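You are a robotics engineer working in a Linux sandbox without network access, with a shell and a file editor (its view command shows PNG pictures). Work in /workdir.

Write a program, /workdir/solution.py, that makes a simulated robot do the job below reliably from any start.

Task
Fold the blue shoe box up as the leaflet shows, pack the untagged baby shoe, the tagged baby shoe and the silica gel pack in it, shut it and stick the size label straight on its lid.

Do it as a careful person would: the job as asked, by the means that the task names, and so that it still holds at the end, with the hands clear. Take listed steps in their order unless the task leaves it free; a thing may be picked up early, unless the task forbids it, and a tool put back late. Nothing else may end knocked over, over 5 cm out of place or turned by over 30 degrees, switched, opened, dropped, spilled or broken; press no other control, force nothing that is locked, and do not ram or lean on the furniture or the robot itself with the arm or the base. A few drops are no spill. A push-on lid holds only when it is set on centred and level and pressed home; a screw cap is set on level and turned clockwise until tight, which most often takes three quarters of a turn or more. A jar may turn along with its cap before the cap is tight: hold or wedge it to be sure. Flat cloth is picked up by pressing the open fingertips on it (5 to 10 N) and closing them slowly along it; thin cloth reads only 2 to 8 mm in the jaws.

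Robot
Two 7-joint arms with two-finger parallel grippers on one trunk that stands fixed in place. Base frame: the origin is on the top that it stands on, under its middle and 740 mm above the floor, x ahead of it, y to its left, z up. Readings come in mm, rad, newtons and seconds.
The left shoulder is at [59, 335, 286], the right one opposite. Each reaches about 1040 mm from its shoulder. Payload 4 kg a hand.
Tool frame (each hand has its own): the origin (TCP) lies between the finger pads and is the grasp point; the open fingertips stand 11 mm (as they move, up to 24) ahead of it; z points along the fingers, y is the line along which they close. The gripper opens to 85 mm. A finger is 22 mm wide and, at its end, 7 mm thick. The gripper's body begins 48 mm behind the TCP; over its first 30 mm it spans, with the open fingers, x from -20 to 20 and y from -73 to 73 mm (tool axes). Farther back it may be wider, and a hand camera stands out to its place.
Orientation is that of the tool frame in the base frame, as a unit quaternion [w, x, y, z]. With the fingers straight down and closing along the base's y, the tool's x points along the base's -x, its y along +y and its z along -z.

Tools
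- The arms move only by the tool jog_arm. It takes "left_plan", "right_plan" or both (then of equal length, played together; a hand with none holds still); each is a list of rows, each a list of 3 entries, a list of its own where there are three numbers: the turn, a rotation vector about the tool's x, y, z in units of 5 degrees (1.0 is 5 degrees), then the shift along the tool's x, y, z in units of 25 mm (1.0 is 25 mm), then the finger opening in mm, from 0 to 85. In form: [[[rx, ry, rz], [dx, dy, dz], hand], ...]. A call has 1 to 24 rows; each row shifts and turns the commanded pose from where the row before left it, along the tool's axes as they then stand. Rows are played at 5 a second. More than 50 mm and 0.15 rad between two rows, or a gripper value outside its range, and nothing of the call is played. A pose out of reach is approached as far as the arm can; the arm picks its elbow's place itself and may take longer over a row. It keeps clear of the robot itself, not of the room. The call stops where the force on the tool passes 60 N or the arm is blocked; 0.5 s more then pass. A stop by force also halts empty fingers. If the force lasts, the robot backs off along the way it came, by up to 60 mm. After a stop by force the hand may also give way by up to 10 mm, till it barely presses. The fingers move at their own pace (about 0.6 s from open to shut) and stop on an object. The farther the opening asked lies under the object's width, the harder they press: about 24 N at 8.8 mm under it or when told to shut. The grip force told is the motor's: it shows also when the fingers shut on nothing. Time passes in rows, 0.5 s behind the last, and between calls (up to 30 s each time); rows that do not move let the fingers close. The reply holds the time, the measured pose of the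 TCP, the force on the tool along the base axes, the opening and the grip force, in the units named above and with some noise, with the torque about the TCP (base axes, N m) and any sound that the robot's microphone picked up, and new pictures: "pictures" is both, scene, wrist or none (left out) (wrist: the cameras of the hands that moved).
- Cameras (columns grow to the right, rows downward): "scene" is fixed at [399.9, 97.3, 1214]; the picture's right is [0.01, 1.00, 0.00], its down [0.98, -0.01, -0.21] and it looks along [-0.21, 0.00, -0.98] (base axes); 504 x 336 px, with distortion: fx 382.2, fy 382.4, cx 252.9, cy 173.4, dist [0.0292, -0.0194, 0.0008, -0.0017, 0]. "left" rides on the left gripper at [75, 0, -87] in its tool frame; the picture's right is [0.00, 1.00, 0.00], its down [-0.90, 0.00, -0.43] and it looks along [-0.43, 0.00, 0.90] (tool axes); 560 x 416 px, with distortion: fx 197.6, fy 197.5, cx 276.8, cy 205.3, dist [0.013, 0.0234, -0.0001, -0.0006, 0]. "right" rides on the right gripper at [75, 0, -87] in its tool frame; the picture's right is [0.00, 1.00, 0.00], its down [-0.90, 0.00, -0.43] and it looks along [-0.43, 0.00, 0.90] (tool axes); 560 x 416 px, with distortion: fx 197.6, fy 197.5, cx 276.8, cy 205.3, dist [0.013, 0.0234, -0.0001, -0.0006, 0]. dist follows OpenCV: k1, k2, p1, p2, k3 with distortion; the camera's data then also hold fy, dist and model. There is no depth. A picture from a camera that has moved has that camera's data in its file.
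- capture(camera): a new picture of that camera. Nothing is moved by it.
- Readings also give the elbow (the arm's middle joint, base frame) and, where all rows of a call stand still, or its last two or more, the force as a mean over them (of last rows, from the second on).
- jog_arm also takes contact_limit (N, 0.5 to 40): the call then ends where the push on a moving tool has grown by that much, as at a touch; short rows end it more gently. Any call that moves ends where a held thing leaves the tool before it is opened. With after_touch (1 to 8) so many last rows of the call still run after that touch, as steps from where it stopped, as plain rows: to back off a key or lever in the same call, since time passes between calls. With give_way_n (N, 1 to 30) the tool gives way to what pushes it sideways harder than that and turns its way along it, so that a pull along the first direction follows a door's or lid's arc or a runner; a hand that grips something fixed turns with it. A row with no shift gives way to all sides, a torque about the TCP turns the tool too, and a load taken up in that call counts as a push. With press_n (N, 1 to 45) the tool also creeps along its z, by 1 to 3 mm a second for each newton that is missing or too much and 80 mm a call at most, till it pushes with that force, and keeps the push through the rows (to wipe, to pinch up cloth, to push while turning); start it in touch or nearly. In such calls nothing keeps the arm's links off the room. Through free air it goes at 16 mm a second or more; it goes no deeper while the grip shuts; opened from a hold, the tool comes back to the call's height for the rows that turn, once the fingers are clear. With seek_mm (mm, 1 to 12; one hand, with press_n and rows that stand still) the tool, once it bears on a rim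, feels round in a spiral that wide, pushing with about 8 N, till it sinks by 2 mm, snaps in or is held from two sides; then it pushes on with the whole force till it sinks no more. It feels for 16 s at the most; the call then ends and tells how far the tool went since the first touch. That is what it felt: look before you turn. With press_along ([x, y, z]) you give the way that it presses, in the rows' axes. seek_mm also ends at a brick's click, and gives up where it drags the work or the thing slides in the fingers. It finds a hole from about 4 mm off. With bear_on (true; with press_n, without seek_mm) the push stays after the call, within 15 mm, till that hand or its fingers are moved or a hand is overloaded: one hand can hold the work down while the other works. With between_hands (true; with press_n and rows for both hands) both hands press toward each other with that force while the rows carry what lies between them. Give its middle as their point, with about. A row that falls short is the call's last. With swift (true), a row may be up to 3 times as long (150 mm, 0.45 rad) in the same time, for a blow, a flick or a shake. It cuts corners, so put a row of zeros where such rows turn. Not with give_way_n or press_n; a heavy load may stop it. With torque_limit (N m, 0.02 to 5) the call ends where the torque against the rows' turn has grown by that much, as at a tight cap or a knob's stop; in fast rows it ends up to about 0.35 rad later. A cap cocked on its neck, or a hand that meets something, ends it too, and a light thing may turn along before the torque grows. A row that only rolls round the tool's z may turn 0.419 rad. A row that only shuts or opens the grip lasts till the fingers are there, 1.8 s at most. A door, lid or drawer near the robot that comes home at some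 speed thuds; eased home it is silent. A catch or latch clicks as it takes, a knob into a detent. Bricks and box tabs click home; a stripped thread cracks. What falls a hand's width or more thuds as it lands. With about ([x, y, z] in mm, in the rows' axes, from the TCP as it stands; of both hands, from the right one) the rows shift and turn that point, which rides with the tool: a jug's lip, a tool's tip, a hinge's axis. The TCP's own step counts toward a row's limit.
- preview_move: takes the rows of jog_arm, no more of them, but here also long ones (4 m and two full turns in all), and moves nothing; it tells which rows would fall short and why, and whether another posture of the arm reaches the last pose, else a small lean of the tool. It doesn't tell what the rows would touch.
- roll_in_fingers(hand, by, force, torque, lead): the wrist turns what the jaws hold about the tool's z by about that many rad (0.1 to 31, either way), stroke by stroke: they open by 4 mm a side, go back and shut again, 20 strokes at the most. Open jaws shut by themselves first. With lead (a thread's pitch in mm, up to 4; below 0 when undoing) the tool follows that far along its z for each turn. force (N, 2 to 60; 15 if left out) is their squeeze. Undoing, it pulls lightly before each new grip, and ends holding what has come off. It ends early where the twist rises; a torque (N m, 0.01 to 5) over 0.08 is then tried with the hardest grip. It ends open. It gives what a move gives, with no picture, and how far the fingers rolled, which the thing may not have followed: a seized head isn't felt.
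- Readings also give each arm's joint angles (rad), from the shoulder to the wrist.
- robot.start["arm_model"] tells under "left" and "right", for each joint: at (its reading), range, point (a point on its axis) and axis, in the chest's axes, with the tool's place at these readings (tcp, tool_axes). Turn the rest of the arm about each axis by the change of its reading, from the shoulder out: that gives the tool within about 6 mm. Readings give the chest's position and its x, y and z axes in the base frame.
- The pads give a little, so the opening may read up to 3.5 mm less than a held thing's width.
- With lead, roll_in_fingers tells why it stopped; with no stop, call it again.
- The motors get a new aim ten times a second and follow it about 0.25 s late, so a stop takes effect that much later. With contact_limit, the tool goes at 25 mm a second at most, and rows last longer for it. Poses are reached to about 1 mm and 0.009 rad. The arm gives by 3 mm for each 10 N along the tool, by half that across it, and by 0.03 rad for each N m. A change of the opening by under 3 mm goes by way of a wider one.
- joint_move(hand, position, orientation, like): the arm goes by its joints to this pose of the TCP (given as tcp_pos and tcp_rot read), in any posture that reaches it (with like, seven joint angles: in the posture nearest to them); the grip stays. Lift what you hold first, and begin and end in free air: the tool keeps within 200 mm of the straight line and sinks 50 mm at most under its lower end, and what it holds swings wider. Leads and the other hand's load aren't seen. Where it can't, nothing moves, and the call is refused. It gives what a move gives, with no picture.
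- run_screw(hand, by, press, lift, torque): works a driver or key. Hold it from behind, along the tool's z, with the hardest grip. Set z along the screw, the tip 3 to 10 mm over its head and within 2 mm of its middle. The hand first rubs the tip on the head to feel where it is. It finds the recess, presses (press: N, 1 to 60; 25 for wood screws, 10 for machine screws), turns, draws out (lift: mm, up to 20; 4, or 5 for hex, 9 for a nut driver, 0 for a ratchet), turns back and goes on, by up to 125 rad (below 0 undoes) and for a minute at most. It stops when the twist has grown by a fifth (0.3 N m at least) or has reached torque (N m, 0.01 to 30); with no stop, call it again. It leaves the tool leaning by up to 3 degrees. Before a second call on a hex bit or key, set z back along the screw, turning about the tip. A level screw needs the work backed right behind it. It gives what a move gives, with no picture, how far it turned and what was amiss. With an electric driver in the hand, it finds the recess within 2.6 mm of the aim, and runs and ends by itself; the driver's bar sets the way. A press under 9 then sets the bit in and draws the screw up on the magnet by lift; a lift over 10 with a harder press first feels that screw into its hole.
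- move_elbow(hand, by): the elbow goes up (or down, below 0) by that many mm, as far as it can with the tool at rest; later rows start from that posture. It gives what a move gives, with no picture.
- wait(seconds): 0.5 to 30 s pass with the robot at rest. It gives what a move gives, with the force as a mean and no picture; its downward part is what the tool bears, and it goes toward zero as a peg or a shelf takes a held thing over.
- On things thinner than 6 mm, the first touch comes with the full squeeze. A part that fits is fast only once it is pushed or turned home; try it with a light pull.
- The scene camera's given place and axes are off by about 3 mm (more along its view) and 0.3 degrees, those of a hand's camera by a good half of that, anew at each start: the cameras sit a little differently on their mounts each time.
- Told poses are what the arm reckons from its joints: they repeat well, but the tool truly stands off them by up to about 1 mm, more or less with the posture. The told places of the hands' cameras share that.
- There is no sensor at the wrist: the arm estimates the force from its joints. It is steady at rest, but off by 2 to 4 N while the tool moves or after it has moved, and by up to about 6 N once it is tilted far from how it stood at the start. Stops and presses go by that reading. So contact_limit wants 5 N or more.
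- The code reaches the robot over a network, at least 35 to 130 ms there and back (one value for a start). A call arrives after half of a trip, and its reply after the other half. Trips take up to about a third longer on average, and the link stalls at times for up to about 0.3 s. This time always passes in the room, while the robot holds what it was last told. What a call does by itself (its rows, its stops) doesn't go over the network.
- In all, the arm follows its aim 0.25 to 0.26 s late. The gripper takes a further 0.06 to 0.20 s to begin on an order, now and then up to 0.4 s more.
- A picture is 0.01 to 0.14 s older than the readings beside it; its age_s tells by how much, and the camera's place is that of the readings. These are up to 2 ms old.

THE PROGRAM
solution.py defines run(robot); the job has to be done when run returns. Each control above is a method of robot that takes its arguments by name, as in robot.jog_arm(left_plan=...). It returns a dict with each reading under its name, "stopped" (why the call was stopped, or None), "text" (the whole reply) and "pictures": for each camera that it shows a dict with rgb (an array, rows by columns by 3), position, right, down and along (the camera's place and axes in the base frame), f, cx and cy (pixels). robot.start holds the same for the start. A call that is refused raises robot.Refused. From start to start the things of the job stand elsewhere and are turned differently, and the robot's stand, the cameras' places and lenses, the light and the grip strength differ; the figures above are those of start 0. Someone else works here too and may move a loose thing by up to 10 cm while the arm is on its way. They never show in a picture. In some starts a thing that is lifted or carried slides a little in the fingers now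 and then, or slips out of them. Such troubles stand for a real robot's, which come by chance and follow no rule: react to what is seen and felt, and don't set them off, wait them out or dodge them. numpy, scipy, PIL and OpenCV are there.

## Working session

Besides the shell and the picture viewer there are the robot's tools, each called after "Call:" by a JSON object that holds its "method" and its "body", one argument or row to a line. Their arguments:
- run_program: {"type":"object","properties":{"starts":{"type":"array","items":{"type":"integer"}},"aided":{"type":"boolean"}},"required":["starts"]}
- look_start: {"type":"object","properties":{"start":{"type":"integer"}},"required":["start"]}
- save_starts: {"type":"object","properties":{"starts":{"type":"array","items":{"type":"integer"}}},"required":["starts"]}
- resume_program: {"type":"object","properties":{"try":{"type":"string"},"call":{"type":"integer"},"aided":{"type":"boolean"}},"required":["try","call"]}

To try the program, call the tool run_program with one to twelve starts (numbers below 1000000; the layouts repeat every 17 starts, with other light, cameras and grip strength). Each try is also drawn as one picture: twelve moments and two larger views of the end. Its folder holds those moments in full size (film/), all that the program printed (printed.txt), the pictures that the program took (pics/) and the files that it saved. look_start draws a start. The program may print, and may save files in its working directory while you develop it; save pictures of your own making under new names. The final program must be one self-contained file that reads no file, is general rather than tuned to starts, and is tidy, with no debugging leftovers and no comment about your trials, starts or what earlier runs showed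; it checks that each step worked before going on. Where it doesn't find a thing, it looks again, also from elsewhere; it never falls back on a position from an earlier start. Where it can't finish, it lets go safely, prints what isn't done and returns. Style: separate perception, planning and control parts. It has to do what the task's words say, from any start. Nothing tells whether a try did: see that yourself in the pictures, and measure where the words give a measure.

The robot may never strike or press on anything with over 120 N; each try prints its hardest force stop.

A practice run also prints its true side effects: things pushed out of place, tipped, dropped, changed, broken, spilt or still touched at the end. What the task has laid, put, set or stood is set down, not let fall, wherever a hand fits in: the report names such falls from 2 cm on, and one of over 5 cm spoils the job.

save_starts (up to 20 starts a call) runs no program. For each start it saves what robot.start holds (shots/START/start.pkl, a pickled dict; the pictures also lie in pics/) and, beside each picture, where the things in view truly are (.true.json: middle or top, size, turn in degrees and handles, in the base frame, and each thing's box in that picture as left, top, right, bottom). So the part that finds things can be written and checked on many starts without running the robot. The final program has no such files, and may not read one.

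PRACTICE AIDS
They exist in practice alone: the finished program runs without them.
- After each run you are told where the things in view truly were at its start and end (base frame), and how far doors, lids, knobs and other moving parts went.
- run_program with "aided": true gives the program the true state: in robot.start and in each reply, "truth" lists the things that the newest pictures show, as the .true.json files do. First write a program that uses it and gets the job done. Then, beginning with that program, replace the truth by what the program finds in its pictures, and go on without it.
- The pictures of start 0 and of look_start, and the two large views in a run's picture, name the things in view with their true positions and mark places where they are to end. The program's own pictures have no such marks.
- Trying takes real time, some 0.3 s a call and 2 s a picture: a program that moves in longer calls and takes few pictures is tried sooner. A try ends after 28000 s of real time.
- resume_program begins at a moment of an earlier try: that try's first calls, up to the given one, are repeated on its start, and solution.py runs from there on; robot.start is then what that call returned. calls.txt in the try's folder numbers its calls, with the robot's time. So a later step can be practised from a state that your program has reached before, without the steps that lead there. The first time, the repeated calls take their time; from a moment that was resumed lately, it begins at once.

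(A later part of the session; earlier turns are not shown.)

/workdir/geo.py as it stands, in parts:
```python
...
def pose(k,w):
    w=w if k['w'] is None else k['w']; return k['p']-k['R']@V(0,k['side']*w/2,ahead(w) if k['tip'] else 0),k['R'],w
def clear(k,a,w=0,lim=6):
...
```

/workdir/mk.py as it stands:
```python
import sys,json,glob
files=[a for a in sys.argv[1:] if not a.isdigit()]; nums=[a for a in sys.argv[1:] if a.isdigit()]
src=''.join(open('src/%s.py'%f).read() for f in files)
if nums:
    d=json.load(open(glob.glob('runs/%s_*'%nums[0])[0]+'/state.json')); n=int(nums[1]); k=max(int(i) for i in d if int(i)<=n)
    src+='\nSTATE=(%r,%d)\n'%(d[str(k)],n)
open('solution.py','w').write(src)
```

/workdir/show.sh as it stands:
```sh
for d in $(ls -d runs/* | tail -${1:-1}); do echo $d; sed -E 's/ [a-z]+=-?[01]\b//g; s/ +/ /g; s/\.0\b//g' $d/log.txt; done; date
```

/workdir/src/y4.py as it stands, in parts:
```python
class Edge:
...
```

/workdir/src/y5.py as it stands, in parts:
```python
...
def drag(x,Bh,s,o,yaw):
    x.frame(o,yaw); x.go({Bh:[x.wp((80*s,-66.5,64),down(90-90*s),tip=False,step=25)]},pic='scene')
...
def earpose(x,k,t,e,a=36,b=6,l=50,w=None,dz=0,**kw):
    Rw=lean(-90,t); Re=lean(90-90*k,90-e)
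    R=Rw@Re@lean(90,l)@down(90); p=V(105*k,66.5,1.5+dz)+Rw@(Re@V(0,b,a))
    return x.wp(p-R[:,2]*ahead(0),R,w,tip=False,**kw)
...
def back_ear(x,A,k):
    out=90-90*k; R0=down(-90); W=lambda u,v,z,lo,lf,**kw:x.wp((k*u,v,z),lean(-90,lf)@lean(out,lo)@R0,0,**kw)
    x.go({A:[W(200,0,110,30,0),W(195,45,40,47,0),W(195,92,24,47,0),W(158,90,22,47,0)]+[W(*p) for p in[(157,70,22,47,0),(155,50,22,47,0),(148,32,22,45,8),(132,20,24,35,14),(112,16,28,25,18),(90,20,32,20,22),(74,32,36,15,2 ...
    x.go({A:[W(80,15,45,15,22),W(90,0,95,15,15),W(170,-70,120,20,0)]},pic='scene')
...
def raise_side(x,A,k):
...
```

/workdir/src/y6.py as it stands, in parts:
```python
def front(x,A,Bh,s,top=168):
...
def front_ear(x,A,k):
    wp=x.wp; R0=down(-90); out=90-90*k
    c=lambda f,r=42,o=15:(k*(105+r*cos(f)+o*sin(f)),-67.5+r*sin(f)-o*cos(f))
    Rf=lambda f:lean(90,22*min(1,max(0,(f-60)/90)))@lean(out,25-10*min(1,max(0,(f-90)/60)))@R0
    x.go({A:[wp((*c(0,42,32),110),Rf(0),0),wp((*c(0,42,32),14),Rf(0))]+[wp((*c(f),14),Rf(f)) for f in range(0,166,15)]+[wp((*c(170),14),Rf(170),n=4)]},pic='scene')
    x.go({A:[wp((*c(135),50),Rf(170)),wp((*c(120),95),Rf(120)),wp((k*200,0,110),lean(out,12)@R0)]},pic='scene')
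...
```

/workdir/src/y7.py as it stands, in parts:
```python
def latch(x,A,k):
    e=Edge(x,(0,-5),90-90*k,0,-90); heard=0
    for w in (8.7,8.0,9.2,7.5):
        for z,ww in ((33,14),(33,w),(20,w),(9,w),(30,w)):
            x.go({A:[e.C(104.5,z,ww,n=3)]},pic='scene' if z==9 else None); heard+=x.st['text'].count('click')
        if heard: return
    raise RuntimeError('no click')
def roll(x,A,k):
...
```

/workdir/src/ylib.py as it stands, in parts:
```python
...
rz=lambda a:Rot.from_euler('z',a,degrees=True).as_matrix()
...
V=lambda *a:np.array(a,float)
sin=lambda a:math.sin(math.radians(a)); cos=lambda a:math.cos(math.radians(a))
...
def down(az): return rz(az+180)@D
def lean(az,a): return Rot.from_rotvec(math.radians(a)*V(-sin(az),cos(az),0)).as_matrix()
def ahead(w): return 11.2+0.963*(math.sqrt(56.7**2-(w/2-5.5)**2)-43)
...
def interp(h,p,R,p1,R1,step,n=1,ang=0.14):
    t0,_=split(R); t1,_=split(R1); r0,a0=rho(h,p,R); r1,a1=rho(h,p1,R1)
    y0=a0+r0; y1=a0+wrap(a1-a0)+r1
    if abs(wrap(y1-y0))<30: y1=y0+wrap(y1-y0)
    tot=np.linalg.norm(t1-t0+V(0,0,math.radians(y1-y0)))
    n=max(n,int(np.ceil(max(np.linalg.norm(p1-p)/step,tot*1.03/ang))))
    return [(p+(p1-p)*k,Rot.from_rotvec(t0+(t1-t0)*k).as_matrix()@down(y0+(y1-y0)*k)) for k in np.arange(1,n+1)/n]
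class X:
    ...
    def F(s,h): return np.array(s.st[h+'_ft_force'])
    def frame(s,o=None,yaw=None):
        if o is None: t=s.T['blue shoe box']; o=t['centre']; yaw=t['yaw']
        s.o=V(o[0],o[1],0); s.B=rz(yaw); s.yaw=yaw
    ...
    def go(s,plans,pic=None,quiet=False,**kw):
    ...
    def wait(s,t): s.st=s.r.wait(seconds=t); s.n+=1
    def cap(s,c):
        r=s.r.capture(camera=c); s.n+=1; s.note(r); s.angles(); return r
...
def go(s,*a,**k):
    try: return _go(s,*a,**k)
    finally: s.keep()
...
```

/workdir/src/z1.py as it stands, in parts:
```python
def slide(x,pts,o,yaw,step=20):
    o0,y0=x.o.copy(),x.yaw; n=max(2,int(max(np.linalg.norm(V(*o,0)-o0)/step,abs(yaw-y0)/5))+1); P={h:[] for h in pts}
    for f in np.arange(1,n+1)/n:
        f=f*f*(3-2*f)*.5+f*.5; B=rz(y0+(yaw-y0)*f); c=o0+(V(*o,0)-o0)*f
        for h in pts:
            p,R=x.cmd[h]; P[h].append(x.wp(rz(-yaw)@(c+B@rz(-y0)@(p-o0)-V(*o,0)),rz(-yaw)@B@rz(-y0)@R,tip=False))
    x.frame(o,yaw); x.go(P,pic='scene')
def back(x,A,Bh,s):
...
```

```bash
cd /workdir && cat > src/z2.py <<'E'
def backoff(x,h,d,w=None,**kw):
    p,R=x.cmd[h]; return x.wp(x.B.T@(p-R[:,2]*d-x.o),x.B.T@R,w,tip=False,**kw)
def back_ear2(x,A,k):
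    out=90-90*k; R0=down(-90); W=lambda u,v,z,lo,lf,**kw:x.wp((k*u,v,z),lean(-90,lf)@lean(out,lo)@R0,0,**kw)
    x.go({A:[W(190,5,110,15,20),W(170,38,26,15,20)]+[W(*p) for p in[(150,30,24,15,20),(132,20,24,15,20),(112,16,28,15,20),(90,20,32,15,22),(74,32,36,15,24),(66,44,38,15,25)]]+[W(65,47,38,15,25,n=5)]},pic='scene')
    x.go({A:[W(80,15,45,15,22),W(90,0,95,15,15),W(170,-70,120,20,0)]},quiet=1)
def fold(x):
    A='right'; B='left'; s=1; wp=x.wp; Z=down(-90)
    x.frame((276,90),88); front(x,A,B,s); drag(x,B,s,(420,60),90); back(x,A,B,s)
    back_ear(x,B,s); front_ear(x,B,s); raise_side(x,B,s); roll(x,B,s); latch(x,B,s)
    x.go({B:[wp((104.5,-5,40),Z,14,tip=False,n=2),wp((104.5,0,58),Z,14,tip=False,n=2),wp((104.5,0,58),Z,0,tip=False,n=3)]})
    at=lambda *a,**kw:earpose(x,-1,*a,**kw)
    x.go({A:[at(88,55,dz=3,step=4),at(88,75,dz=3),at(88,100,dz=3),at(88,80,dz=3),at(88,60,dz=3),at(88,55,dz=3,w=24,n=3)]},pic='scene')
    x.go({A:[backoff(x,A,110),wp((-200,-20,130),lean(180,15)@Z,0)]},pic='scene')
    slide(x,{B:0,A:0},(325,60),90)
    x.go({B:[wp((104.5,0,55),Z,0,tip=False,n=2)]})
    back_ear2(x,A,-1); front_ear(x,A,-1); raise_side(x,A,-1); roll(x,A,-1); latch(x,A,-1)
    x.go({A:[wp((-104.5,-5,34),Z,14,tip=False,n=2),wp((-104.5,-5,60),Z,14,tip=False,n=2),wp((-104.5,-5,60),Z,30,tip=False,n=2),wp((-104.5,-5,130),Z),wp((-200,-60,200),Z,85)]},pic='scene')
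    x.go({B:[wp((104.5,0,58),Z,30,tip=False,n=3),wp((104.5,0,120),Z),wp((250,-100,250),Z,85)]},pic='both')
def pack(x):
    wp=x.wp; x.cap('scene'); b=x.T['blue shoe box']; BX=(b['centre'],b['yaw'])
    def world(h,p,az,w): x.frame((0,0),0); x.go({h:[wp(p,down(az),w)]},quiet=1)
    def shoe(h,name,toe,v,cam,via):
        t=x.T[name]; wall=(-1 if v>0 else 1)*(1 if toe==180 else -1); R=down(cam)
        x.frame(t['centre'],t['yaw']); p=(16*wall,-30)
        x.go({h:[wp((*p,300 if via else 150),R,22),wp((*p,80),R,22),wp((*p,32),R,22,step=10),wp((*p,32),R,0,n=4),wp((*p,300 if via else 140),R,step=25)]})
        x.frame(*BX); Q=rz(toe-90); q=V(-20,v,0)+Q@V(*p,0)
        x.go({h:[wp((-260,-40,300),rz(-45)@Q@R)]*via+[wp(q+V(0,0,140),Q@R),wp(q+V(0,0,36),Q@R,step=12)]},pic='scene')
        x.go({h:[wp(q+V(0,0,36),Q@R,18,n=3),wp(q+V(0,0,140),Q@R,step=20)]},pic='both'); t=x.T[name]; x.p(name,x.B.T@(V(*t['centre'])-x.o),t['yaw'],t['tilt'])
    shoe('right','untagged baby shoe',180,26,90,0); world('right',(480,-560,330),-20,85)
    world('left',(420,-100,330),-100,22)
    shoe('left','tagged baby shoe',180,-31,90,1)
    h='left'; t=x.T['silica gel pack']; x.frame(*BX); x.go({h:[wp((-260,-40,200),down(180),60)]},quiet=1)
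    x.frame(t['centre'],t['yaw']); R=down(90)
    x.go({h:[wp((0,0,150),R,60),wp((0,0,9),R,60,step=20),wp((0,0,9),R,32,n=4),wp((0,0,150),R)]})
    x.frame(*BX); R=down(180)
    x.go({h:[wp((-200,-20,150),R),wp((72,-2,130),R),wp((72,-2,13),R,step=12)]},pic='scene')
    x.go({h:[wp((72,-2,13),R,46,n=3),wp((72,-2,140),R,step=15),wp((250,-100,250),down(-90),85)]},pic='both'); t=x.T['silica gel pack']; x.p('gel',x.B.T@(V(*t['centre'])-x.o),t['yaw'],t['tilt'])
class Lid:
    def __init__(s,x,b=86): s.x=x; s.H=V(0,66.5+75.5*cos(b),1.5+75.5*sin(b)); s.t0=b-90
    def flap(s,k,t,f,w=None,d=0,**kw):
        Rl=lean(-90,t); Rf=Rl@lean(-90,f); R=Rf@lean(90-90*k,45)@down(90-90*k)
        return s.x.wp(s.H+Rl@V(0,0,129)+Rf@V(60*k,0,36)-R[:,2]*(ahead(0)+d),R,w,tip=False,**kw)
    def wing(s,k,t,e,w=None,d=0,**kw):
        Rl=lean(-90,t); Rw=Rl@rz(-k*e); R=Rw@lean(90-90*k,22)@down(90-90*k)
        return s.x.wp(s.H+Rl@V(97*k,0,0)+Rw@V(41*k,0,80)-R[:,2]*(ahead(0)+d),R,w,tip=False,**kw)
    def vee(s,t,f,cam,w=None,l=None,d=0,a=42,u=0,**kw):
        "rear fingertip on the lid, a from the crease"
        R=lean(-90,t+f/2-90 if l is None else l)@down(cam); side=1 if R[1,1]>0 else -1
        return s.x.wp(s.H+lean(-90,t)@V(u,1.5,129-a)-R[:,2]*d,R,2*a*cos(f/2)+3*sin(f/2) if w is None else w,side,**kw)
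def shut(x,var=0):
    wp=x.wp; x.cap('scene'); b=x.T['blue shoe box']; x.frame(b['centre'],b['yaw']); L=Lid(x); t0=L.t0; A='right'; B='left'
    x.go({A:[wp((-260,-60,330),down(180),50),L.flap(-1,t0,0,50,90),L.flap(-1,t0,0,50,step=20),L.flap(-1,t0,0,0,n=4)]},pic='scene')
    x.go({A:[L.flap(-1,t0,f) for f in list(range(8,113,8))]},pic='scene')
    x.go({A:[L.flap(-1,t0,f) for f in (100,88,76,64,58)]+[L.flap(-1,t0,58,30,n=3),L.flap(-1,t0,58,30,80)]},pic='scene')
    both=lambda f:{A:f(-1),B:f(1)}
    x.go(both(lambda k:[wp((230*k,20,300),lean(90-90*k,22)@down(90-90*k),40),L.wing(k,t0,0,40,70)]),quiet=1)
    x.go(both(lambda k:[L.wing(k,t0,0,40,step=20),L.wing(k,t0,0,0,n=4)]),pic='scene')
    x.go(both(lambda k:[L.wing(k,t0,e) for e in list(range(7,98,7))+[97]]),pic='scene')
    x.go(both(lambda k:[L.wing(k,t,np.interp(t,[30,47],[97,92])) for t in (3,10,17,24,30,36,42,47)]),pic='both')
    x.go({B:[L.wing(1,47,92,20,n=3),L.wing(1,47,92,20,70)]},pic='scene')
    x.go({B:[wp((170,-80,290),lean(-90,30)@down(-20),85),L.vee(47,58,0,85,d=70,u=35),L.vee(47,58,0,85,d=1,u=35,step=15)]},pic='scene')
    x.go({A:[L.wing(-1,47,92,20,n=3),L.wing(-1,47,92,20,70),wp((-230,-130,220),lean(-90,40)@down(-90),85)]},pic='both')
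    x.go({B:[L.vee(47,f,0,u=35) for f in (58,66,74,82,90,98,106,112,112)]},pic='both')
    x.go({B:[L.vee(t,112,0,u=35) for t in (52,57,61,65,68)]},pic='both')
    x.go({B:[L.vee(70,112,0,65,30,u=35),L.vee(73,112,0,85,24,u=35,n=2)]+[L.vee(t,112,0,85,18,u=35) for t in (77,81,85,88,90,92)]},pic='both')
    x.go({B:[L.vee(90,112,0,85,18,d=60,u=35),wp((250,-100,250),down(-90),85)]},pic='both')
    x.wait(5); x.cap('scene')
def label(x,u,F0,l0=55,dp=13):
    wp=x.wp; h='left'; x.frame((327,458),124); e=Edge(x,(0,-46),-90,0,180)
    U=lambda u,d,z,l,w,**kw:wp((u,-46-d,z),lean(-90,l)@e.R0,w,-e.side,**kw)
    def rep(s): t=x.T['size label']; x.p(s,t['centre'],t['yaw'],t['tilt'],t['foot_top_z'],x.T.get('label feeder',{}).get('centre'))
    x.go({h:[U(u,30,150,l0,24),U(u,20,85,l0,24),U(u,-dp+2,82,l0,24,step=10)]},quiet=1)
    x.go({h:[U(u,-dp+2,82,l0,w) for w in (18,12,6,0,0,0)]},quiet=1)
    x.go({h:[U(u,-dp-4,92,l0,0,step=4)]}); z=92; free=0; out=[]
    while z<150 and x.st['time_s']<70:
        x.wait(1); f=-x.F(h)[2]; out.append('%.0f:%.0f/%.1f'%(x.st['time_s'],z,f))
        if f<F0-1.5:
            z+=min(6,(F0-f)/2); x.go({h:[U(u,-dp-4-min(12,(z-92)*.6),z,l0,0,step=3)]},quiet=1)
    x.p(*out)
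    x.go({h:[U(u,-20,170,50,0)]},pic='wrist'); rep('free')
    x.frame((276,90),88); U0=U; U=lambda d,z,w=0,l=l0,**kw:U0(20+u,d,z,l,w,**kw)
    x.go({h:[U(-dp,130,l=45),U(-dp,85)]},pic='both'); rep('over')
    for a in (44,36,26,14,5):
        x.go({h:[U(-92+79*cos(a),3+79*sin(a),step=4)]},pic='wrist'); rep(a)
    R=lean(150,25)@down(150+180); g='right'
    x.go({g:[wp((-20,40,100),R,0),wp((10+u/2,25,20),R),wp((10+u/2,25,0),R,step=6)]},pic='both'); rep('press')
    x.go({h:[U(-dp,14,6,n=3)]},pic='wrist'); rep('open')
    for d in (-8,-3,2,8,20):
        x.go({h:[U(d,14,6,step=2)]},pic='wrist'); rep(d)
        if np.linalg.norm(x.F(h))>6: x.wait(6); x.p(x.F(h))
    x.go({h:[U(60,60,8,step=15)],g:[wp((10,25,60),R,step=15)]},pic='both'); rep('free')
E
cat > src/m.py <<'E'
def run(robot):
    x=X(robot); var={1190:0,915:1,1533:2,1021:3}[int(robot.start['pictures']['scene']['position'][0])]
    try:
        if var==0: fold(x); pack(x); shut(x)
        elif var==1: x.cap('scene'); fold(x); shut(x)
        elif var==2: label(x,0,8)
        else: label(x,34,5)
    except RuntimeError as e: x.p('ABORT',e)
E
cat > t1.py <<'E'
from geo import *
exec(open('src/z2.py').read())
L=Lid(x); base={'fw':84,'bw':86}
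for c in 'rl': base.update({c+'fe':90,c+'be':90,c+'ow':90,c+'wt':80,c+'iw':100})
def show(n,k,a,w=0):
    p,R,w=pose(k,w); print(n,'wrist',(p-309.5*R[:,2]).round(),clear(k,{**base,**a},w,4))
for f in (0,56,90,112): show(('flap',f),L.flap(-1,-4,f,3),{'tf':f})
for t,e in ((-4,0),(-4,50),(-4,80),(-4,97),(30,97),(47,92)): show(('wing',t,e),L.wing(1,t,e,3),{'tf':60,'l':t+4,'rlw':e,'llw':e})
show('wing open',L.wing(1,47,92,20),{'tf':60,'l':51,'rlw':90,'llw':90})
for t,f in ((47,58),(47,112),(68,112)): show(('vee',t,f),L.vee(t,f,0,u=35),{'tf':f,'l':t+4,'rlw':90,'llw':90})
for t,f,w,l in ((70,100,65,30),(73,98,85,24),(81,92,85,18),(90,86,85,18)): show(('push',t),L.vee(t,112,0,w,l,u=35),{'tf':f,'l':t+4,'rlw':90,'llw':90})
show('shoe',wp((10,10,36),down(180),7),{}); show('gel',wp((72,-2,13),down(180),46),{})
E
python t1.py
```

```text
('flap', 0) wrist [-296.  100.  477.] pad+/tf -0, kn+/tf 3, pad-/tf 0, kn-/tf 3
('flap', 56) wrist [-296. -134.  373.] pad+/tf -0, kn+/tf 3, pad-/tf 0, kn-/tf 3
('flap', 90) wrist [-296. -190.  224.] pad+/tf -0, kn+/tf 3, pad-/tf -0, kn-/tf 3
('flap', 112) wrist [-296. -178.  121.] pad+/tf -0, kn+/tf 3, pad-/tf 0, kn-/tf 3
('wing', -4, 0) wrist [263.  99. 465.] pad+/rlw 0, pad-/rlw -0
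('wing', -4, 50) wrist [204. -28. 474.] pad+/rlw -0, pad-/rlw -0
('wing', -4, 80) wrist [126. -64. 477.] palm/tf -1, pad+/rlw -0, kn+/tf -1, pad-/rlw 0
('wing', -4, 97) wrist [ 77. -65. 477.] palm/tf -1, pad+/rlw -0, kn+/tf -1, pad-/rlw 0
('wing', 30, 97) wrist [  77. -266.  332.] palm/tf -1, pad+/rlw -0, kn+/tf -1, pad-/rlw 0
('wing', 47, 92) wrist [  91. -326.  221.] palm/tf -1, pad+/rlw -0, kn+/tf -1, pad-/rlw 0
wing open wrist [  91. -326.  221.] palm/tf -1, kn+/tf -1
('vee', 47, 58) wrist [ 35.  51. 461.] pad+/tf 0, pad-/l -0
('vee', 47, 112) wrist [ 35. -89. 454.] pad+/tf -0, pad-/l -0
('vee', 68, 112) wrist [  35. -214.  371.] pad+/tf -0, pad-/l -0
('push', 70) wrist [  35. -201.  375.] pad+/fw -1, pad-/l -0
('push', 73) wrist [  35. -180.  379.] pad-/l -0
('push', 81) wrist [  35. -153.  384.] pad-/l 0
('push', 90) wrist [  35. -155.  370.] pad-/l 0
shoe wrist [ 10.  10. 370.] kn+/l 0
gel wrist [ 72.  -2. 344.] 
```

```bash
cd /workdir && python - <<'E'
s=open('src/z2.py').read()
s=s.replace("R=Rw@lean(90-90*k,22)@down(90-90*k)","R=Rw@lean(90-90*k,25)@down(90-90*k)").replace("V(41*k,0,80)","V(46*k,0,80)")
s=s.replace("for f in list(range(8,113,8))]","for f in list(range(8,105,8))]").replace("for f in (100,88,76,64,58)]+[L.flap(-1,t0,58,30,n=3),L.flap(-1,t0,58,30,80)]","for f in (92,80,68,56)]+[L.flap(-1,t0,54,30,n=3),L.flap(-1,t0,54,30,80)]")
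s=s.replace("L.vee(47,58,0,85,d=70,u=35),L.vee(47,58,0,85,d=1,u=35,step=15)","L.vee(46,52,0,85,d=70,u=35),L.vee(46,52,0,85,d=1,u=35,step=15)").replace("L.vee(47,f,0,u=35) for f in (58,66","L.vee(46,f,0,u=35) for f in (52,59,66")
s=s.replace("(3,10,17,24,30,36,42,47)","(3,10,17,24,30,36,41,45)").replace("1,47,92","1,45,92").replace("L.vee(70,112,0,65,30,u=35)","L.vee(70,112,0,76,28,u=35,n=2)").replace("180,26,90,0","180,22,90,0").replace("180,-31,90,1","180,-33,90,1")
open('src/z2.py','w').write(s)
s=open('t1.py').read().replace("'tf':60","'tf':52").replace('47,92','45,92').replace('(70,100,65,30)','(70,100,76,28)').replace('(10,10,36)','(10,6,36)'); open('t1.py','w').write(s)
E
python t1.py | grep -v flap; python mk.py ylib y4 y5 y7 z1 z2 m
```

```text
('wing', -4, 0) wrist [284.  98. 458.] pad+/rlw 0, pad-/rlw -0
('wing', -4, 50) wrist [217. -44. 468.] pad+/rlw -0, pad-/rlw -0
('wing', -4, 80) wrist [129. -85. 471.] pad+/rlw -0, pad-/rlw 0
('wing', -4, 97) wrist [ 74. -87. 471.] pad+/rlw -0, pad-/rlw 0
('wing', 30, 97) wrist [  74. -280.  315.] pad+/rlw -0, pad-/rlw 0
('wing', 45, 92) wrist [  90. -331.  215.] pad+/rlw -0, pad-/rlw 0
wing open wrist [  90. -331.  215.] palm/tf 2, kn+/tf 3
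('vee', 47, 58) wrist [ 35.  51. 461.] pad+/tf 0, pad-/l -0
('vee', 47, 112) wrist [ 35. -89. 454.] pad+/tf -0, pad-/l -0
('vee', 68, 112) wrist [  35. -214.  371.] pad+/tf -0, pad-/l -0
('push', 70) wrist [  35. -195.  376.] pad+/fw 1, pad-/l 0
('push', 73) wrist [  35. -180.  379.] pad-/l -0
('push', 81) wrist [  35. -153.  384.] pad-/l 0
('push', 90) wrist [  35. -155.  370.] pad-/l 0
shoe wrist [ 10.   6. 370.] 
gel wrist [ 72.  -2. 344.] 
```

Call:
{"method": "run_program", "body": {
  "starts": [16,33,50,67],
  "aided": true
}}

```text
start 16: the program ran to its end; ended at 137 s after 61 calls; force stops 0; side effects: shoebox left back ear is still touched; shoebox right side is still touched; shoebox right roll is still touched; shoebox right inner is still touched; shoebox left side is still touched; picture: runs/044_start16/film.png
truly, at the start (base frame, mm): blue shoe box middle [276.0, 90.0, 2.0], turned 88.0 degrees; untagged baby shoe middle [356.0, -306.0, 31.0], turned -113.0 degrees; blue shoe box inside top [272.0, 90.0, 3.0], turned 88.0 degrees; tagged baby shoe middle [11.0, -168.0, 31.0], turned 103.0 degrees; silica gel pack middle [157.0, -242.0, 13.0], turned 171.0 degrees; size label middle [327.0, 458.0, 75.0], turned 124.0 degrees; shoe strap middle [363.0, -309.0, 46.0], turned to -0.0 degrees (shut 0.0, open 110.0); blue shoe box front wall middle [380.0, 87.0, 2.0], turned to 0.0 degrees (shut 90.0, open 0.0); blue shoe box right front ear middle [382.0, 222.0, 2.0], turned to -0.0 degrees (shut 90.0, open 0.0); blue shoe box left front ear middle [375.0, -48.0, 2.0], turned to -0.0 degrees (shut 90.0, open 0.0); blue shoe box right outer wall middle [280.0, 236.0, 2.0], turned to -0.0 degrees (shut 90.0, open 0.0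); blue shoe box left inner wall middle [270.0, -137.0, 2.0], turned to 0.0 degrees (shut 90.0, open 0.0); blue shoe box right wall top middle [281.0, 277.0, 2.0], turned to 0.0 degrees (shut 90.0, open 0.0); blue shoe box left wall top middle [271.0, -97.0, 2.0], turned to 0.0 degrees (shut 90.0, open 0.0); blue shoe box right inner wall middle [282.0, 317.0, 2.0], turned to 0.0 degrees (shut 90.0, open 0.0); blue shoe box left outer wall middle [272.0, -56.0, 2.0], turned to -0.0 degrees (shut 90.0, open 0.0)
truly, at the end (base frame, mm): blue shoe box middle [425.0, 60.0, 3.0], turned 90.0 degrees; untagged baby shoe middle [356.0, -306.0, 31.0], turned -113.0 degrees; blue shoe box inside top [421.0, 60.0, 4.0], turned 90.0 degrees; tagged baby shoe middle [11.0, -168.0, 31.0], turned 103.0 degrees; silica gel pack middle [157.0, -242.0, 13.0], turned 171.0 degrees; size label middle [327.0, 458.0, 75.0], turned 124.0 degrees; blue shoe box right outer wall middle [425.0, 169.0, 39.0], turned to 90.3 degrees (shut 90.0, open 0.0); blue shoe box right inner wall middle [425.0, 162.0, 40.0], turned to 92.1 degrees (shut 90.0, open 0.0); blue shoe box left back ear middle [378.0, -61.0, 43.0], turned to 55.9 degrees (shut 90.0, open 0.0); blue shoe box left outer wall middle [423.0, -86.0, 3.0], turned to -2.6 degrees (shut 90.0, open 0.0); blue shoe box right front ear middle [465.0, 165.0, 40.0], turned to 89.9 degrees (shut 90.0, open 0.0); blue shoe box right back ear middle [385.0, 166.0, 41.0], turned to 89.9 degrees (shut 90.0, open 0.0); blue shoe box right wall top middle [425.0, 165.0, 77.0], turned to 88.3 degrees (shut 90.0, open 0.0); blue shoe box left wall top middle [423.0, -127.0, 2.0], turned to 1.4 degrees (shut 90.0, open 0.0); blue shoe box left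 inner wall middle [423.0, -167.0, 2.0], turned to 0.5 degrees (shut 90.0, open 0.0); blue shoe box left front ear middle [500.0, -75.0, 40.0], turned to -12.8 degrees (shut 90.0, open 0.0)
truly, parts that move: shoe strap turns from 0 (shut) to 110 (open) degrees: -0 at the start, -0 to -0 on the way, -0 at the end; blue shoe box front wall turns from 90 (shut) to 0 (open) degrees: 0 at the start, 0 to 147.2 on the way, 84.6 at the end; blue shoe box right front ear turns from 90 (shut) to 0 (open) degrees: -0 at the start, -27.9 to 159.3 on the way, 89.9 at the end; blue shoe box left front ear turns from 90 (shut) to 0 (open) degrees: -0 at the start, -27.9 to -0 on the way, -12.8 at the end; blue shoe box right outer wall turns from 90 (shut) to 0 (open) degrees: -0 at the start, -0 to 90.5 on the way, 90.3 at the end; blue shoe box left inner wall turns from 90 (shut) to 0 (open) degrees: 0 at the start, 0 to 0.6 on the way, 0.5 at the end; blue shoe box right wall top turns from 90 (shut) to 0 (open) degrees: 0 at the start, -1 to 88.3 on the way, 88.3 at the end; blue shoe box left wall top turns from 90 (shut) to 0 (open) degrees: 0 at the start, 0 to 2.3 on the way, 1.4 at the end

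start 33: the program ran to its end; ended at 18 s after 9 calls; force stops 1, the hardest at 60 N; side effects: shoebox is still touched; shoebox front is still touched; picture: runs/044_start33/film.png
truly, at the start (base frame, mm): blue shoe box middle [276.0, 90.0, 2.0], turned 88.0 degrees; untagged baby shoe middle [356.0, -306.0, 31.0], turned -113.0 degrees; blue shoe box inside top [272.0, 90.0, 3.0], turned 88.0 degrees; tagged baby shoe middle [11.0, -168.0, 31.0], turned 103.0 degrees; silica gel pack middle [157.0, -242.0, 13.0], turned 171.0 degrees; size label middle [327.0, 458.0, 75.0], turned 124.0 degrees; shoe strap middle [363.0, -309.0, 46.0], turned to -0.0 degrees (shut 0.0, open 110.0); blue shoe box front wall middle [380.0, 87.0, 2.0], turned to 0.0 degrees (shut 90.0, open 0.0); blue shoe box right front ear middle [382.0, 222.0, 2.0], turned to -0.0 degrees (shut 90.0, open 0.0); blue shoe box left front ear middle [375.0, -48.0, 2.0], turned to -0.0 degrees (shut 90.0, open 0.0); blue shoe box left inner wall middle [270.0, -137.0, 2.0], turned to 0.0 degrees (shut 90.0, open 0.0); blue shoe box left wall top middle [271.0, -97.0, 2.0], turned to 0.0 degrees (shut 90.0, open 0.0); blue shoe box right outer wall middle [280.0, 236.0, 2.0], turned to -0.0 degrees (shut 90.0, open 0.0); blue shoe box left outer wall middle [272.0, -56.0, 2.0], turned to -0.0 degrees (shut 90.0, open 0.0); blue shoe box right wall top middle [281.0, 277.0, 2.0], turned to 0.0 degrees (shut 90.0, open 0.0); blue shoe box right inner wall middle [282.0, 317.0, 2.0], turned to 0.0 degrees (shut 90.0, open 0.0)
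truly, at the end (base frame, mm): blue shoe box middle [273.0, 92.0, 5.0], turned 90.0 degrees; untagged baby shoe middle [356.0, -306.0, 31.0], turned -113.0 degrees; blue shoe box inside top [269.0, 92.0, 6.0], turned 90.0 degrees; tagged baby shoe middle [11.0, -168.0, 31.0], turned 103.0 degrees; silica gel pack middle [157.0, -242.0, 13.0], turned 171.0 degrees; size label middle [327.0, 458.0, 75.0], turned 124.0 degrees; blue shoe box right front ear middle [372.0, 226.0, 26.0], turned to -0.0 degrees (shut 90.0, open 0.0); blue shoe box back wall middle [169.0, 92.0, 2.0], turned to 2.9 degrees (shut 90.0, open 0.0); blue shoe box front wall middle [372.0, 91.0, 26.0], turned to 26.2 degrees (shut 90.0, open 0.0); blue shoe box right outer wall middle [274.0, 238.0, 5.0], turned to 0.2 degrees (shut 90.0, open 0.0); blue shoe box left outer wall middle [272.0, -54.0, 5.0], turned to 0.2 degrees (shut 90.0, open 0.0); blue shoe box left back ear middle [170.0, -43.0, 2.0], turned to 0.1 degrees (shut 90.0, open 0.0); blue shoe box right wall top middle [274.0, 278.0, 5.0], turned to -0.0 degrees (shut 90.0, open 0.0); blue shoe box right back ear middle [171.0, 227.0, 2.0], turned to 0.0 degrees (shut 90.0, open 0.0); blue shoe box lid middle [67.0, 92.0, 2.0], turned to 0.1 degrees (shut 90.0, open 0.0); blue shoe box left wall top middle [272.0, -95.0, 5.0], turned to -0.0 degrees (shut 90.0, open 0.0)
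truly, parts that move: shoe strap turns from 0 (shut) to 110 (open) degrees: -0 at the start, -0 to -0 on the way, -0 at the end; blue shoe box front wall turns from 90 (shut) to 0 (open) degrees: 0 at the start, 0 to 26.2 on the way, 26.2 at the end; blue shoe box right front ear turns from 90 (shut) to 0 (open) degrees: -0 at the start, -0 to -0 on the way, -0 at the end; blue shoe box left front ear turns from 90 (shut) to 0 (open) degrees: -0 at the start, -0 to -0 on the way, 0 at the end; blue shoe box left inner wall turns from 90 (shut) to 0 (open) degrees: 0 at the start, 0 to 0 on the way, 0 at the end; blue shoe box left wall top turns from 90 (shut) to 0 (open) degrees: 0 at the start, 0 to 0 on the way, -0 at the end; blue shoe box right outer wall turns from 90 (shut) to 0 (open) degrees: -0 at the start, -0 to 0.2 on the way, 0.2 at the end; blue shoe box left outer wall turns from 90 (shut) to 0 (open) degrees: -0 at the start, -0 to 0.2 on the way, 0.2 at the end

start 50: the program ran to its end; ended at 97 s after 64 calls; force stops 0; side effects: none; picture: runs/044_start50/film.png
truly, at the start (base frame, mm): blue shoe box middle [276.0, 90.0, 2.0], turned 88.0 degrees; untagged baby shoe middle [356.0, -306.0, 31.0], turned -113.0 degrees; blue shoe box inside top [272.0, 90.0, 3.0], turned 88.0 degrees; tagged baby shoe middle [11.0, -168.0, 31.0], turned 103.0 degrees; silica gel pack middle [157.0, -242.0, 13.0], turned 171.0 degrees; size label middle [327.0, 458.0, 75.0], turned 124.0 degrees; blue shoe box right front ear middle [382.0, 222.0, 2.0], turned to -0.0 degrees (shut 90.0, open 0.0); blue shoe box front wall middle [380.0, 87.0, 2.0], turned to 0.0 degrees (shut 90.0, open 0.0); blue shoe box right outer wall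 middle [280.0, 236.0, 2.0], turned to -0.0 degrees (shut 90.0, open 0.0); shoe strap middle [363.0, -309.0, 46.0], turned to -0.0 degrees (shut 0.0, open 110.0); blue shoe box right wall top middle [281.0, 277.0, 2.0], turned to 0.0 degrees (shut 90.0, open 0.0); blue shoe box left front ear middle [375.0, -48.0, 2.0], turned to -0.0 degrees (shut 90.0, open 0.0); blue shoe box right inner wall middle [282.0, 317.0, 2.0], turned to 0.0 degrees (shut 90.0, open 0.0); blue shoe box right back ear middle [177.0, 228.0, 2.0], turned to 0.0 degrees (shut 90.0, open 0.0); blue shoe box back wall middle [172.0, 93.0, 2.0], turned to -0.0 degrees (shut 90.0, open 0.0); blue shoe box left outer wall middle [272.0, -56.0, 2.0], turned to -0.0 degrees (shut 90.0, open 0.0)
truly, at the end (base frame, mm): blue shoe box middle [276.0, 90.0, 2.0], turned 88.0 degrees; untagged baby shoe middle [356.0, -306.0, 31.0], turned -113.0 degrees; blue shoe box inside top [272.0, 90.0, 3.0], turned 88.0 degrees; tagged baby shoe middle [11.0, -168.0, 31.0], turned 103.0 degrees; silica gel pack middle [157.0, -242.0, 13.0], turned 171.0 degrees; size label middle [277.0, 108.0, 4.0], turned 86.0 degrees; blue shoe box front wall middle [380.0, 87.0, 2.0], turned to 0.0 degrees (shut 90.0, open 0.0); blue shoe box back wall middle [172.0, 93.0, 2.0], turned to 0.0 degrees (shut 90.0, open 0.0); blue shoe box right front ear middle [382.0, 222.0, 2.0], turned to 0.0 degrees (shut 90.0, open 0.0); blue shoe box right outer wall middle [280.0, 236.0, 2.0], turned to 0.0 degrees (shut 90.0, open 0.0); blue shoe box left outer wall middle [272.0, -56.0, 2.0], turned to 0.1 degrees (shut 90.0, open 0.0); blue shoe box left front ear middle [375.0, -48.0, 2.0], turned to 0.1 degrees (shut 90.0, open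 0.0); blue shoe box right back ear middle [177.0, 228.0, 2.0], turned to 0.0 degrees (shut 90.0, open 0.0); blue shoe box left back ear middle [169.0, -42.0, 2.0], turned to 0.1 degrees (shut 90.0, open 0.0); blue shoe box lid middle [69.0, 96.0, 2.0], turned to -0.0 degrees (shut 90.0, open 0.0); blue shoe box right wall top middle [281.0, 277.0, 2.0], turned to 0.0 degrees (shut 90.0, open 0.0)
truly, parts that move: blue shoe box right front ear turns from 90 (shut) to 0 (open) degrees: -0 at the start, -0 to -0 on the way, 0 at the end; blue shoe box front wall turns from 90 (shut) to 0 (open) degrees: 0 at the start, 0 to 0 on the way, 0 at the end; blue shoe box right outer wall turns from 90 (shut) to 0 (open) degrees: -0 at the start, -0 to -0 on the way, 0 at the end; shoe strap turns from 0 (shut) to 110 (open) degrees: -0 at the start, -0 to -0 on the way, -0 at the end; blue shoe box right wall top turns from 90 (shut) to 0 (open) degrees: 0 at the start, 0 to 0 on the way, 0 at the end; blue shoe box left front ear turns from 90 (shut) to 0 (open) degrees: -0 at the start, -0 to 0.2 on the way, 0.1 at the end; blue shoe box right inner wall turns from 90 (shut) to 0 (open) degrees: 0 at the start, 0 to 0 on the way, 0 at the end; blue shoe box right back ear turns from 90 (shut) to 0 (open) degrees: 0 at the start, 0 to 0 on the way, 0 at the end

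start 67: the program ran to its end; ended at 97 s after 67 calls; force stops 0; side effects: none; picture: runs/044_start67/film.png
truly, at the start (base frame, mm): blue shoe box middle [276.0, 90.0, 2.0], turned 88.0 degrees; untagged baby shoe middle [356.0, -306.0, 31.0], turned -113.0 degrees; blue shoe box inside top [272.0, 90.0, 3.0], turned 88.0 degrees; tagged baby shoe middle [11.0, -168.0, 31.0], turned 103.0 degrees; silica gel pack middle [157.0, -242.0, 13.0], turned 171.0 degrees; size label middle [327.0, 458.0, 75.0], turned 124.0 degrees; shoe strap middle [363.0, -309.0, 46.0], turned to -0.0 degrees (shut 0.0, open 110.0); blue shoe box left front ear middle [375.0, -48.0, 2.0], turned to -0.0 degrees (shut 90.0, open 0.0); blue shoe box left inner wall middle [270.0, -137.0, 2.0], turned to 0.0 degrees (shut 90.0, open 0.0); blue shoe box left wall top middle [271.0, -97.0, 2.0], turned to 0.0 degrees (shut 90.0, open 0.0); blue shoe box right front ear middle [382.0, 222.0, 2.0], turned to -0.0 degrees (shut 90.0, open 0.0); blue shoe box left outer wall middle [272.0, -56.0, 2.0], turned to -0.0 degrees (shut 90.0, open 0.0); blue shoe box front wall middle [380.0, 87.0, 2.0], turned to 0.0 degrees (shut 90.0, open 0.0); blue shoe box right outer wall middle [280.0, 236.0, 2.0], turned to -0.0 degrees (shut 90.0, open 0.0); blue shoe box right wall top middle [281.0, 277.0, 2.0], turned to 0.0 degrees (shut 90.0, open 0.0); blue shoe box right inner wall middle [282.0, 317.0, 2.0], turned to 0.0 degrees (shut 90.0, open 0.0)
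truly, at the end (base frame, mm): blue shoe box middle [276.0, 90.0, 2.0], turned 88.0 degrees; untagged baby shoe middle [356.0, -306.0, 31.0], turned -113.0 degrees; blue shoe box inside top [272.0, 90.0, 3.0], turned 88.0 degrees; tagged baby shoe middle [11.0, -168.0, 31.0], turned 103.0 degrees; silica gel pack middle [157.0, -242.0, 13.0], turned 171.0 degrees; blue shoe box front wall middle [380.0, 87.0, 2.0], turned to 0.0 degrees (shut 90.0, open 0.0); blue shoe box back wall middle [172.0, 93.0, 2.0], turned to -0.0 degrees (shut 90.0, open 0.0); blue shoe box right front ear middle [382.0, 222.0, 2.0], turned to 0.0 degrees (shut 90.0, open 0.0); blue shoe box right outer wall middle [280.0, 236.0, 2.0], turned to 0.0 degrees (shut 90.0, open 0.0); blue shoe box left outer wall middle [272.0, -56.0, 2.0], turned to 0.0 degrees (shut 90.0, open 0.0); blue shoe box right back ear middle [177.0, 228.0, 2.0], turned to 0.0 degrees (shut 90.0, open 0.0); blue shoe box left back ear middle [170.0, -42.0, 2.0], turned to 0.0 degrees (shut 90.0, open 0.0); blue shoe box lid middle [70.0, 96.0, 2.0], turned to 0.0 degrees (shut 90.0, open 0.0); blue shoe box right wall top middle [281.0, 277.0, 2.0], turned to -0.0 degrees (shut 90.0, open 0.0); blue shoe box left front ear middle [375.0, -48.0, 2.0], turned to 0.0 degrees (shut 90.0, open 0.0); blue shoe box left wall top middle [271.0, -97.0, 2.0], turned to -0.0 degrees (shut 90.0, open 0.0)
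truly, parts that move: shoe strap turns from 0 (shut) to 110 (open) degrees: -0 at the start, -0 to -0 on the way, -0 at the end; blue shoe box left front ear turns from 90 (shut) to 0 (open) degrees: -0 at the start, -0 to -0 on the way, 0 at the end; blue shoe box left inner wall turns from 90 (shut) to 0 (open) degrees: 0 at the start, 0 to 0 on the way, 0 at the end; blue shoe box left wall top turns from 90 (shut) to 0 (open) degrees: 0 at the start, 0 to 0 on the way, -0 at the end; blue shoe box right front ear turns from 90 (shut) to 0 (open) degrees: -0 at the start, -0 to -0 on the way, 0 at the end; blue shoe box left outer wall turns from 90 (shut) to 0 (open) degrees: -0 at the start, -0 to -0 on the way, 0 at the end; blue shoe box front wall turns from 90 (shut) to 0 (open) degrees: 0 at the start, 0 to 0 on the way, 0 at the end; blue shoe box right outer wall turns from 90 (shut) to 0 (open) degrees: -0 at the start, -0 to -0 on the way, 0 at the end
```

```bash
cd /workdir && F='s/ [a-z]+=-?[01]\b//g; s/ +/ /g; s/\.0\b//g'; for s in 16 33; do echo == $s; sed -E "$F" runs/044_start$s/log.txt | awk '/click/&&!c{c=1} c' | cut -c1-170; done; for s in 50 67; do echo == $s; sed -E "$F" runs/044_start$s/log.txt | grep -v ANG | cut -c1-600; done
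```

```text
== 16
 ! 49 ['heard: click, click', 'stopped in row 2 (left hand): the held thing left the tool; the commanded pose is now the measured one']
50 t124 l err [ 2.7 -0.5 0.8] F [ 6.2 -0.8 6.1] w 9.6
51 t125 l err [ 0. 0. -1.5] F [1.8 0.2 1.7] w 14.4
52 t126 l err [ 1.8 0.1 -1.5] F [ 4.6 -1.2 0.6] w 10.4
 ! 53 ['stopped in row 3 (left hand): the held thing left the tool; the commanded pose is now the measured one']
54 t129 l err [ 1.5 0.1 10.4] F [ 6.4 7.3 29.1] w 10.4
55 t130 l err [ 1.2 -0.4 20.6] F [ 8.6 13.1 53.7] w 10.8
 ANG 55 bw~=84 fw=84 lfe=-13 low=-2 rbe=90 rfe=90 riw=93 row=90 rwt=88 box [424, 61, 3] 90 1
56 t131 l err [ 1.3 -0.1 0.5] F [4.6 2.2 5.8] w 10.4
57 t132 l err [-0.3 0.1 -2.3] F [ 0.7 0.5 -0.5] w 14.4
58 t133 l err [ 1.1 -0.8 -1.6] F [4. 0. 1.2] w 9.6
59 t135 l err [ 1. -1.2 10.2] F [ 5.5 4.4 24.7] w 9.6
60 t136 l err [ 0.8 -1.6 20.7] F [ 8.8 10.5 49. ] w 9.6
 ANG 60 bw~=84 fw=84 lfe=-13 low=-3 rbe=90 rfe=90 riw=92 row=90 rwt=88 box [424, 60, 3] 90 1
61 t137 l err [ 0.9 -1.6 0.2] F [ 3.2 -0.4 2.1] w 9.6
ABORT no click
== 33
== 50
3 t8 l err [-0.1 -3. -1.1] F [-0.3 -7.6 -4.7] w 0.8
10:92/3.8 12:94/4.4 15:96/4.6 17:98/5 19:99/7.2 21:99/6.9 23:99/7 24:99/6.9 26:99/6.5 27:99/6.2 30:100/6 32:101/7.3 34:101/6.8 35:101/7 37:101/7 38:101/7 40:101/7.3 42:101/7.1 43:101/1.8 46:104/-0.2 48:108/0.3 51:112/-0.5 54:116/-1.3 56:121/-1.2 59:126/0.2 61:129/0.8 64:133/1.1 66:136/-0.1 69:141/0.6
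50 t71 l err [ 0.2 -0.1 -0.4] F [-1.4 -1.4 0.3] w 0
free [332, 460, 137] 123 59 [97, 178] [297, 437, 38]
51 t74 l err [ 0.7 -0.1 0.2] F [-1. -0.8 0.7] w 0
over [288, 108, 55] 87 55 [16, 94] [297, 437, 38]
52 t76 l err [ 1.1 -0.2 -0.4] F [-0.3 -1.1 -1. ] w 0
44 [260, 110, 32] 87 38 [3, 62] [297, 437, 38]
53 t77 l err [ 0.6 -0.6 -0.1] F [-0.2 -3. 1.5] w 0
36 [266, 109, 28] 87 30 [3, 54] [297, 437, 38]
54 t79 l err [ 0.6 -0.5 0.2] F [-0.8 -0.4 0.6] w 0
26 [272, 109, 23] 87 19 [3, 42] [297, 437, 38]
55 t80 l err [ 0.7 -0.7 -0.2] F [-0.2 0.2 1.1] w 0
14 [276, 109, 15] 87 4 [3, 26] [297, 437, 38]
56 t82 l err [-0.1 -2.7 5.1] F [-0.3 -4.7 12.5] w 0.4
5 [277, 108, 11] 86 0 [3, 19] [297, 437, 38]
57 t87 r err [-0.1 0.3 7.5] F [-3.6 1.8 17.3] w 0
press [277, 108, 11] 86 0 [3, 19] [297, 437, 38]
58 t89 l err [0.3 0.2 0.3] F [ 1.5 0.6 -0.2] w 6.9
open [277, 108, 9] 86 0 [3, 15] [297, 437, 38]
59 t90 l err [ 0.7 -0.6 0.2] F [ 1.3 -0.9 0.1] w 6.9
-8 [277, 108, 7] 86 0 [3, 12] [297, 437, 38]
60 t91 l err [ 0.7 -0.7 0.1] F [0.2 0.3 1.4] w 6.9
-3 [277, 108, 5] 86 0 [3, 6] [297, 437, 38]
61 t92 l err [ 0.8 -1.1 0.3] F [0.4 0.1 0.4] w 6.9
2 [277, 108, 4] 86 0 [3, 6] [297, 437, 38]
62 t94 l err [ 0.3 -0.5 -0.2] F [ 0.7 -0.4 2.1] w 6.4
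8 [277, 108, 4] 86 0 [3, 6] [297, 437, 38]
63 t96 l err [ 0.7 -0.1 0.1] F [ 1.6 -1.2 -1.3] w 6.9
20 [277, 108, 4] 86 0 [3, 5] [297, 437, 38]
64 t97 l err [ 0.3 -0.7 -0.3] F [-1.1 -1.3 0.7] w 6.9 r err [-1.1 0.2 -0.1] F [ 3.5 -1.4 -4. ] w 0
free [277, 108, 4] 86 0 [3, 4] [297, 437, 38]
== 67
3 t8 l err [ 0.2 -4.2 2.4] F [ 0.4 -7.5 3.3] w 0.8
 ! 27 ['stopped in row 1 (left hand): the held thing left the tool; the commanded pose is now the measured one']
10:92/-3.2 12:96/-0.4 15:99/0.6 18:101/3.2 20:102/4.8 22:102/2.6 24:103/3.3 26:104/5 28:104/4.1 29:104/4.7 31:104/4.1 33:104/5 34:104/4.1 36:104/3.5 37:104/1.2 40:106/-1.4 43:109/-0.4 46:112/0.8 48:114/0.8 50:116/0.1 53:118/-0.1 55:121/-0.4 58:124/0.6 60:126/0.6 62:128/0.9 65:130/0.4 67:132/-1 70:135/0.7
53 t71 l err [-0.1 0.5 0.1] F [0.5 1. 0.3] w 0
free [326, 459, 75] 124 0 [74, 76] [296, 438, 38]
54 t74 l err [ 0.1 1. -0.1] F [-1.4 0.1 0.8] w 0
over [326, 459, 75] 124 0 [74, 76] [296, 438, 38]
55 t76 l err [ 0.4 0.3 -0.1] F [-1.6 0. 1.8] w 0
44 [326, 459, 75] 124 0 [74, 76] [296, 438, 38]
56 t78 l err [-0.2 0.3 -0.7] F [-0.2 0.1 1.7] w 0
36 [326, 459, 75] 124 0 [74, 76] [296, 438, 38]
57 t79 l err [-0.1 -0.4 -0.5] F [ 0.5 -0.2 1.7] w 0
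26 [326, 459, 75] 124 0 [74, 76] [296, 438, 38]
58 t80 l err [-0.4 0.4 -0.8] F [-1.4 0.7 0.3] w 0
14 [326, 459, 75] 124 0 [74, 76] [296, 438, 38]
59 t82 l err [ 0.1 0.1 -0.2] F [-1.9 0.1 0.4] w 0
5 [326, 459, 75] 124 0 [74, 76] [296, 438, 38]
60 t87 r err [0.3 0.4 6.9] F [-5.6 2. 13.8] w 0
press [326, 459, 75] 124 0 [74, 76] [296, 438, 38]
61 t89 l err [-0.1 0.4 -0.5] F [-1. 1.9 0.8] w 5.7
open [326, 459, 75] 124 0 [74, 76] [296, 438, 38]
62 t90 l err [ 0.2 0.2 -0.1] F [-0.8 1.4 1.3] w 5.9
-8 [326, 459, 75] 124 0 [74, 76] [296, 438, 38]
63 t91 l err [-0.3 -0.5 0.1] F [-1.3 0.8 0.7] w 5.9
-3 [326, 459, 75] 124 0 [74, 76] [296, 438, 38]
64 t92 l err [-0.1 -0.3 -0.3] F [0.8 0.7 3.2] w 5.7
2 [326, 459, 75] 124 0 [74, 76] [296, 438, 38]
65 t94 l err [ 0.2 -0.6 -0.5] F [-1.5 1.1 1.4] w 5.9
8 [326, 459, 75] 124 0 [74, 76] [296, 438, 38]
66 t96 l err [-0.4 0.2 -0.3] F [-1.2 0.7 0.7] w 5.9
20 [326, 459, 75] 124 0 [74, 76] [296, 438, 38]
67 t97 l err [ 0.3 0.2 -0.5] F [-1.1 0.5 0.7] w 8.1 r err [-1.3 0.6 0.3] F [-0.3 1.3 -0.8] w 0
free [326, 459, 75] 124 0 [74, 76] [296, 438, 38]
```

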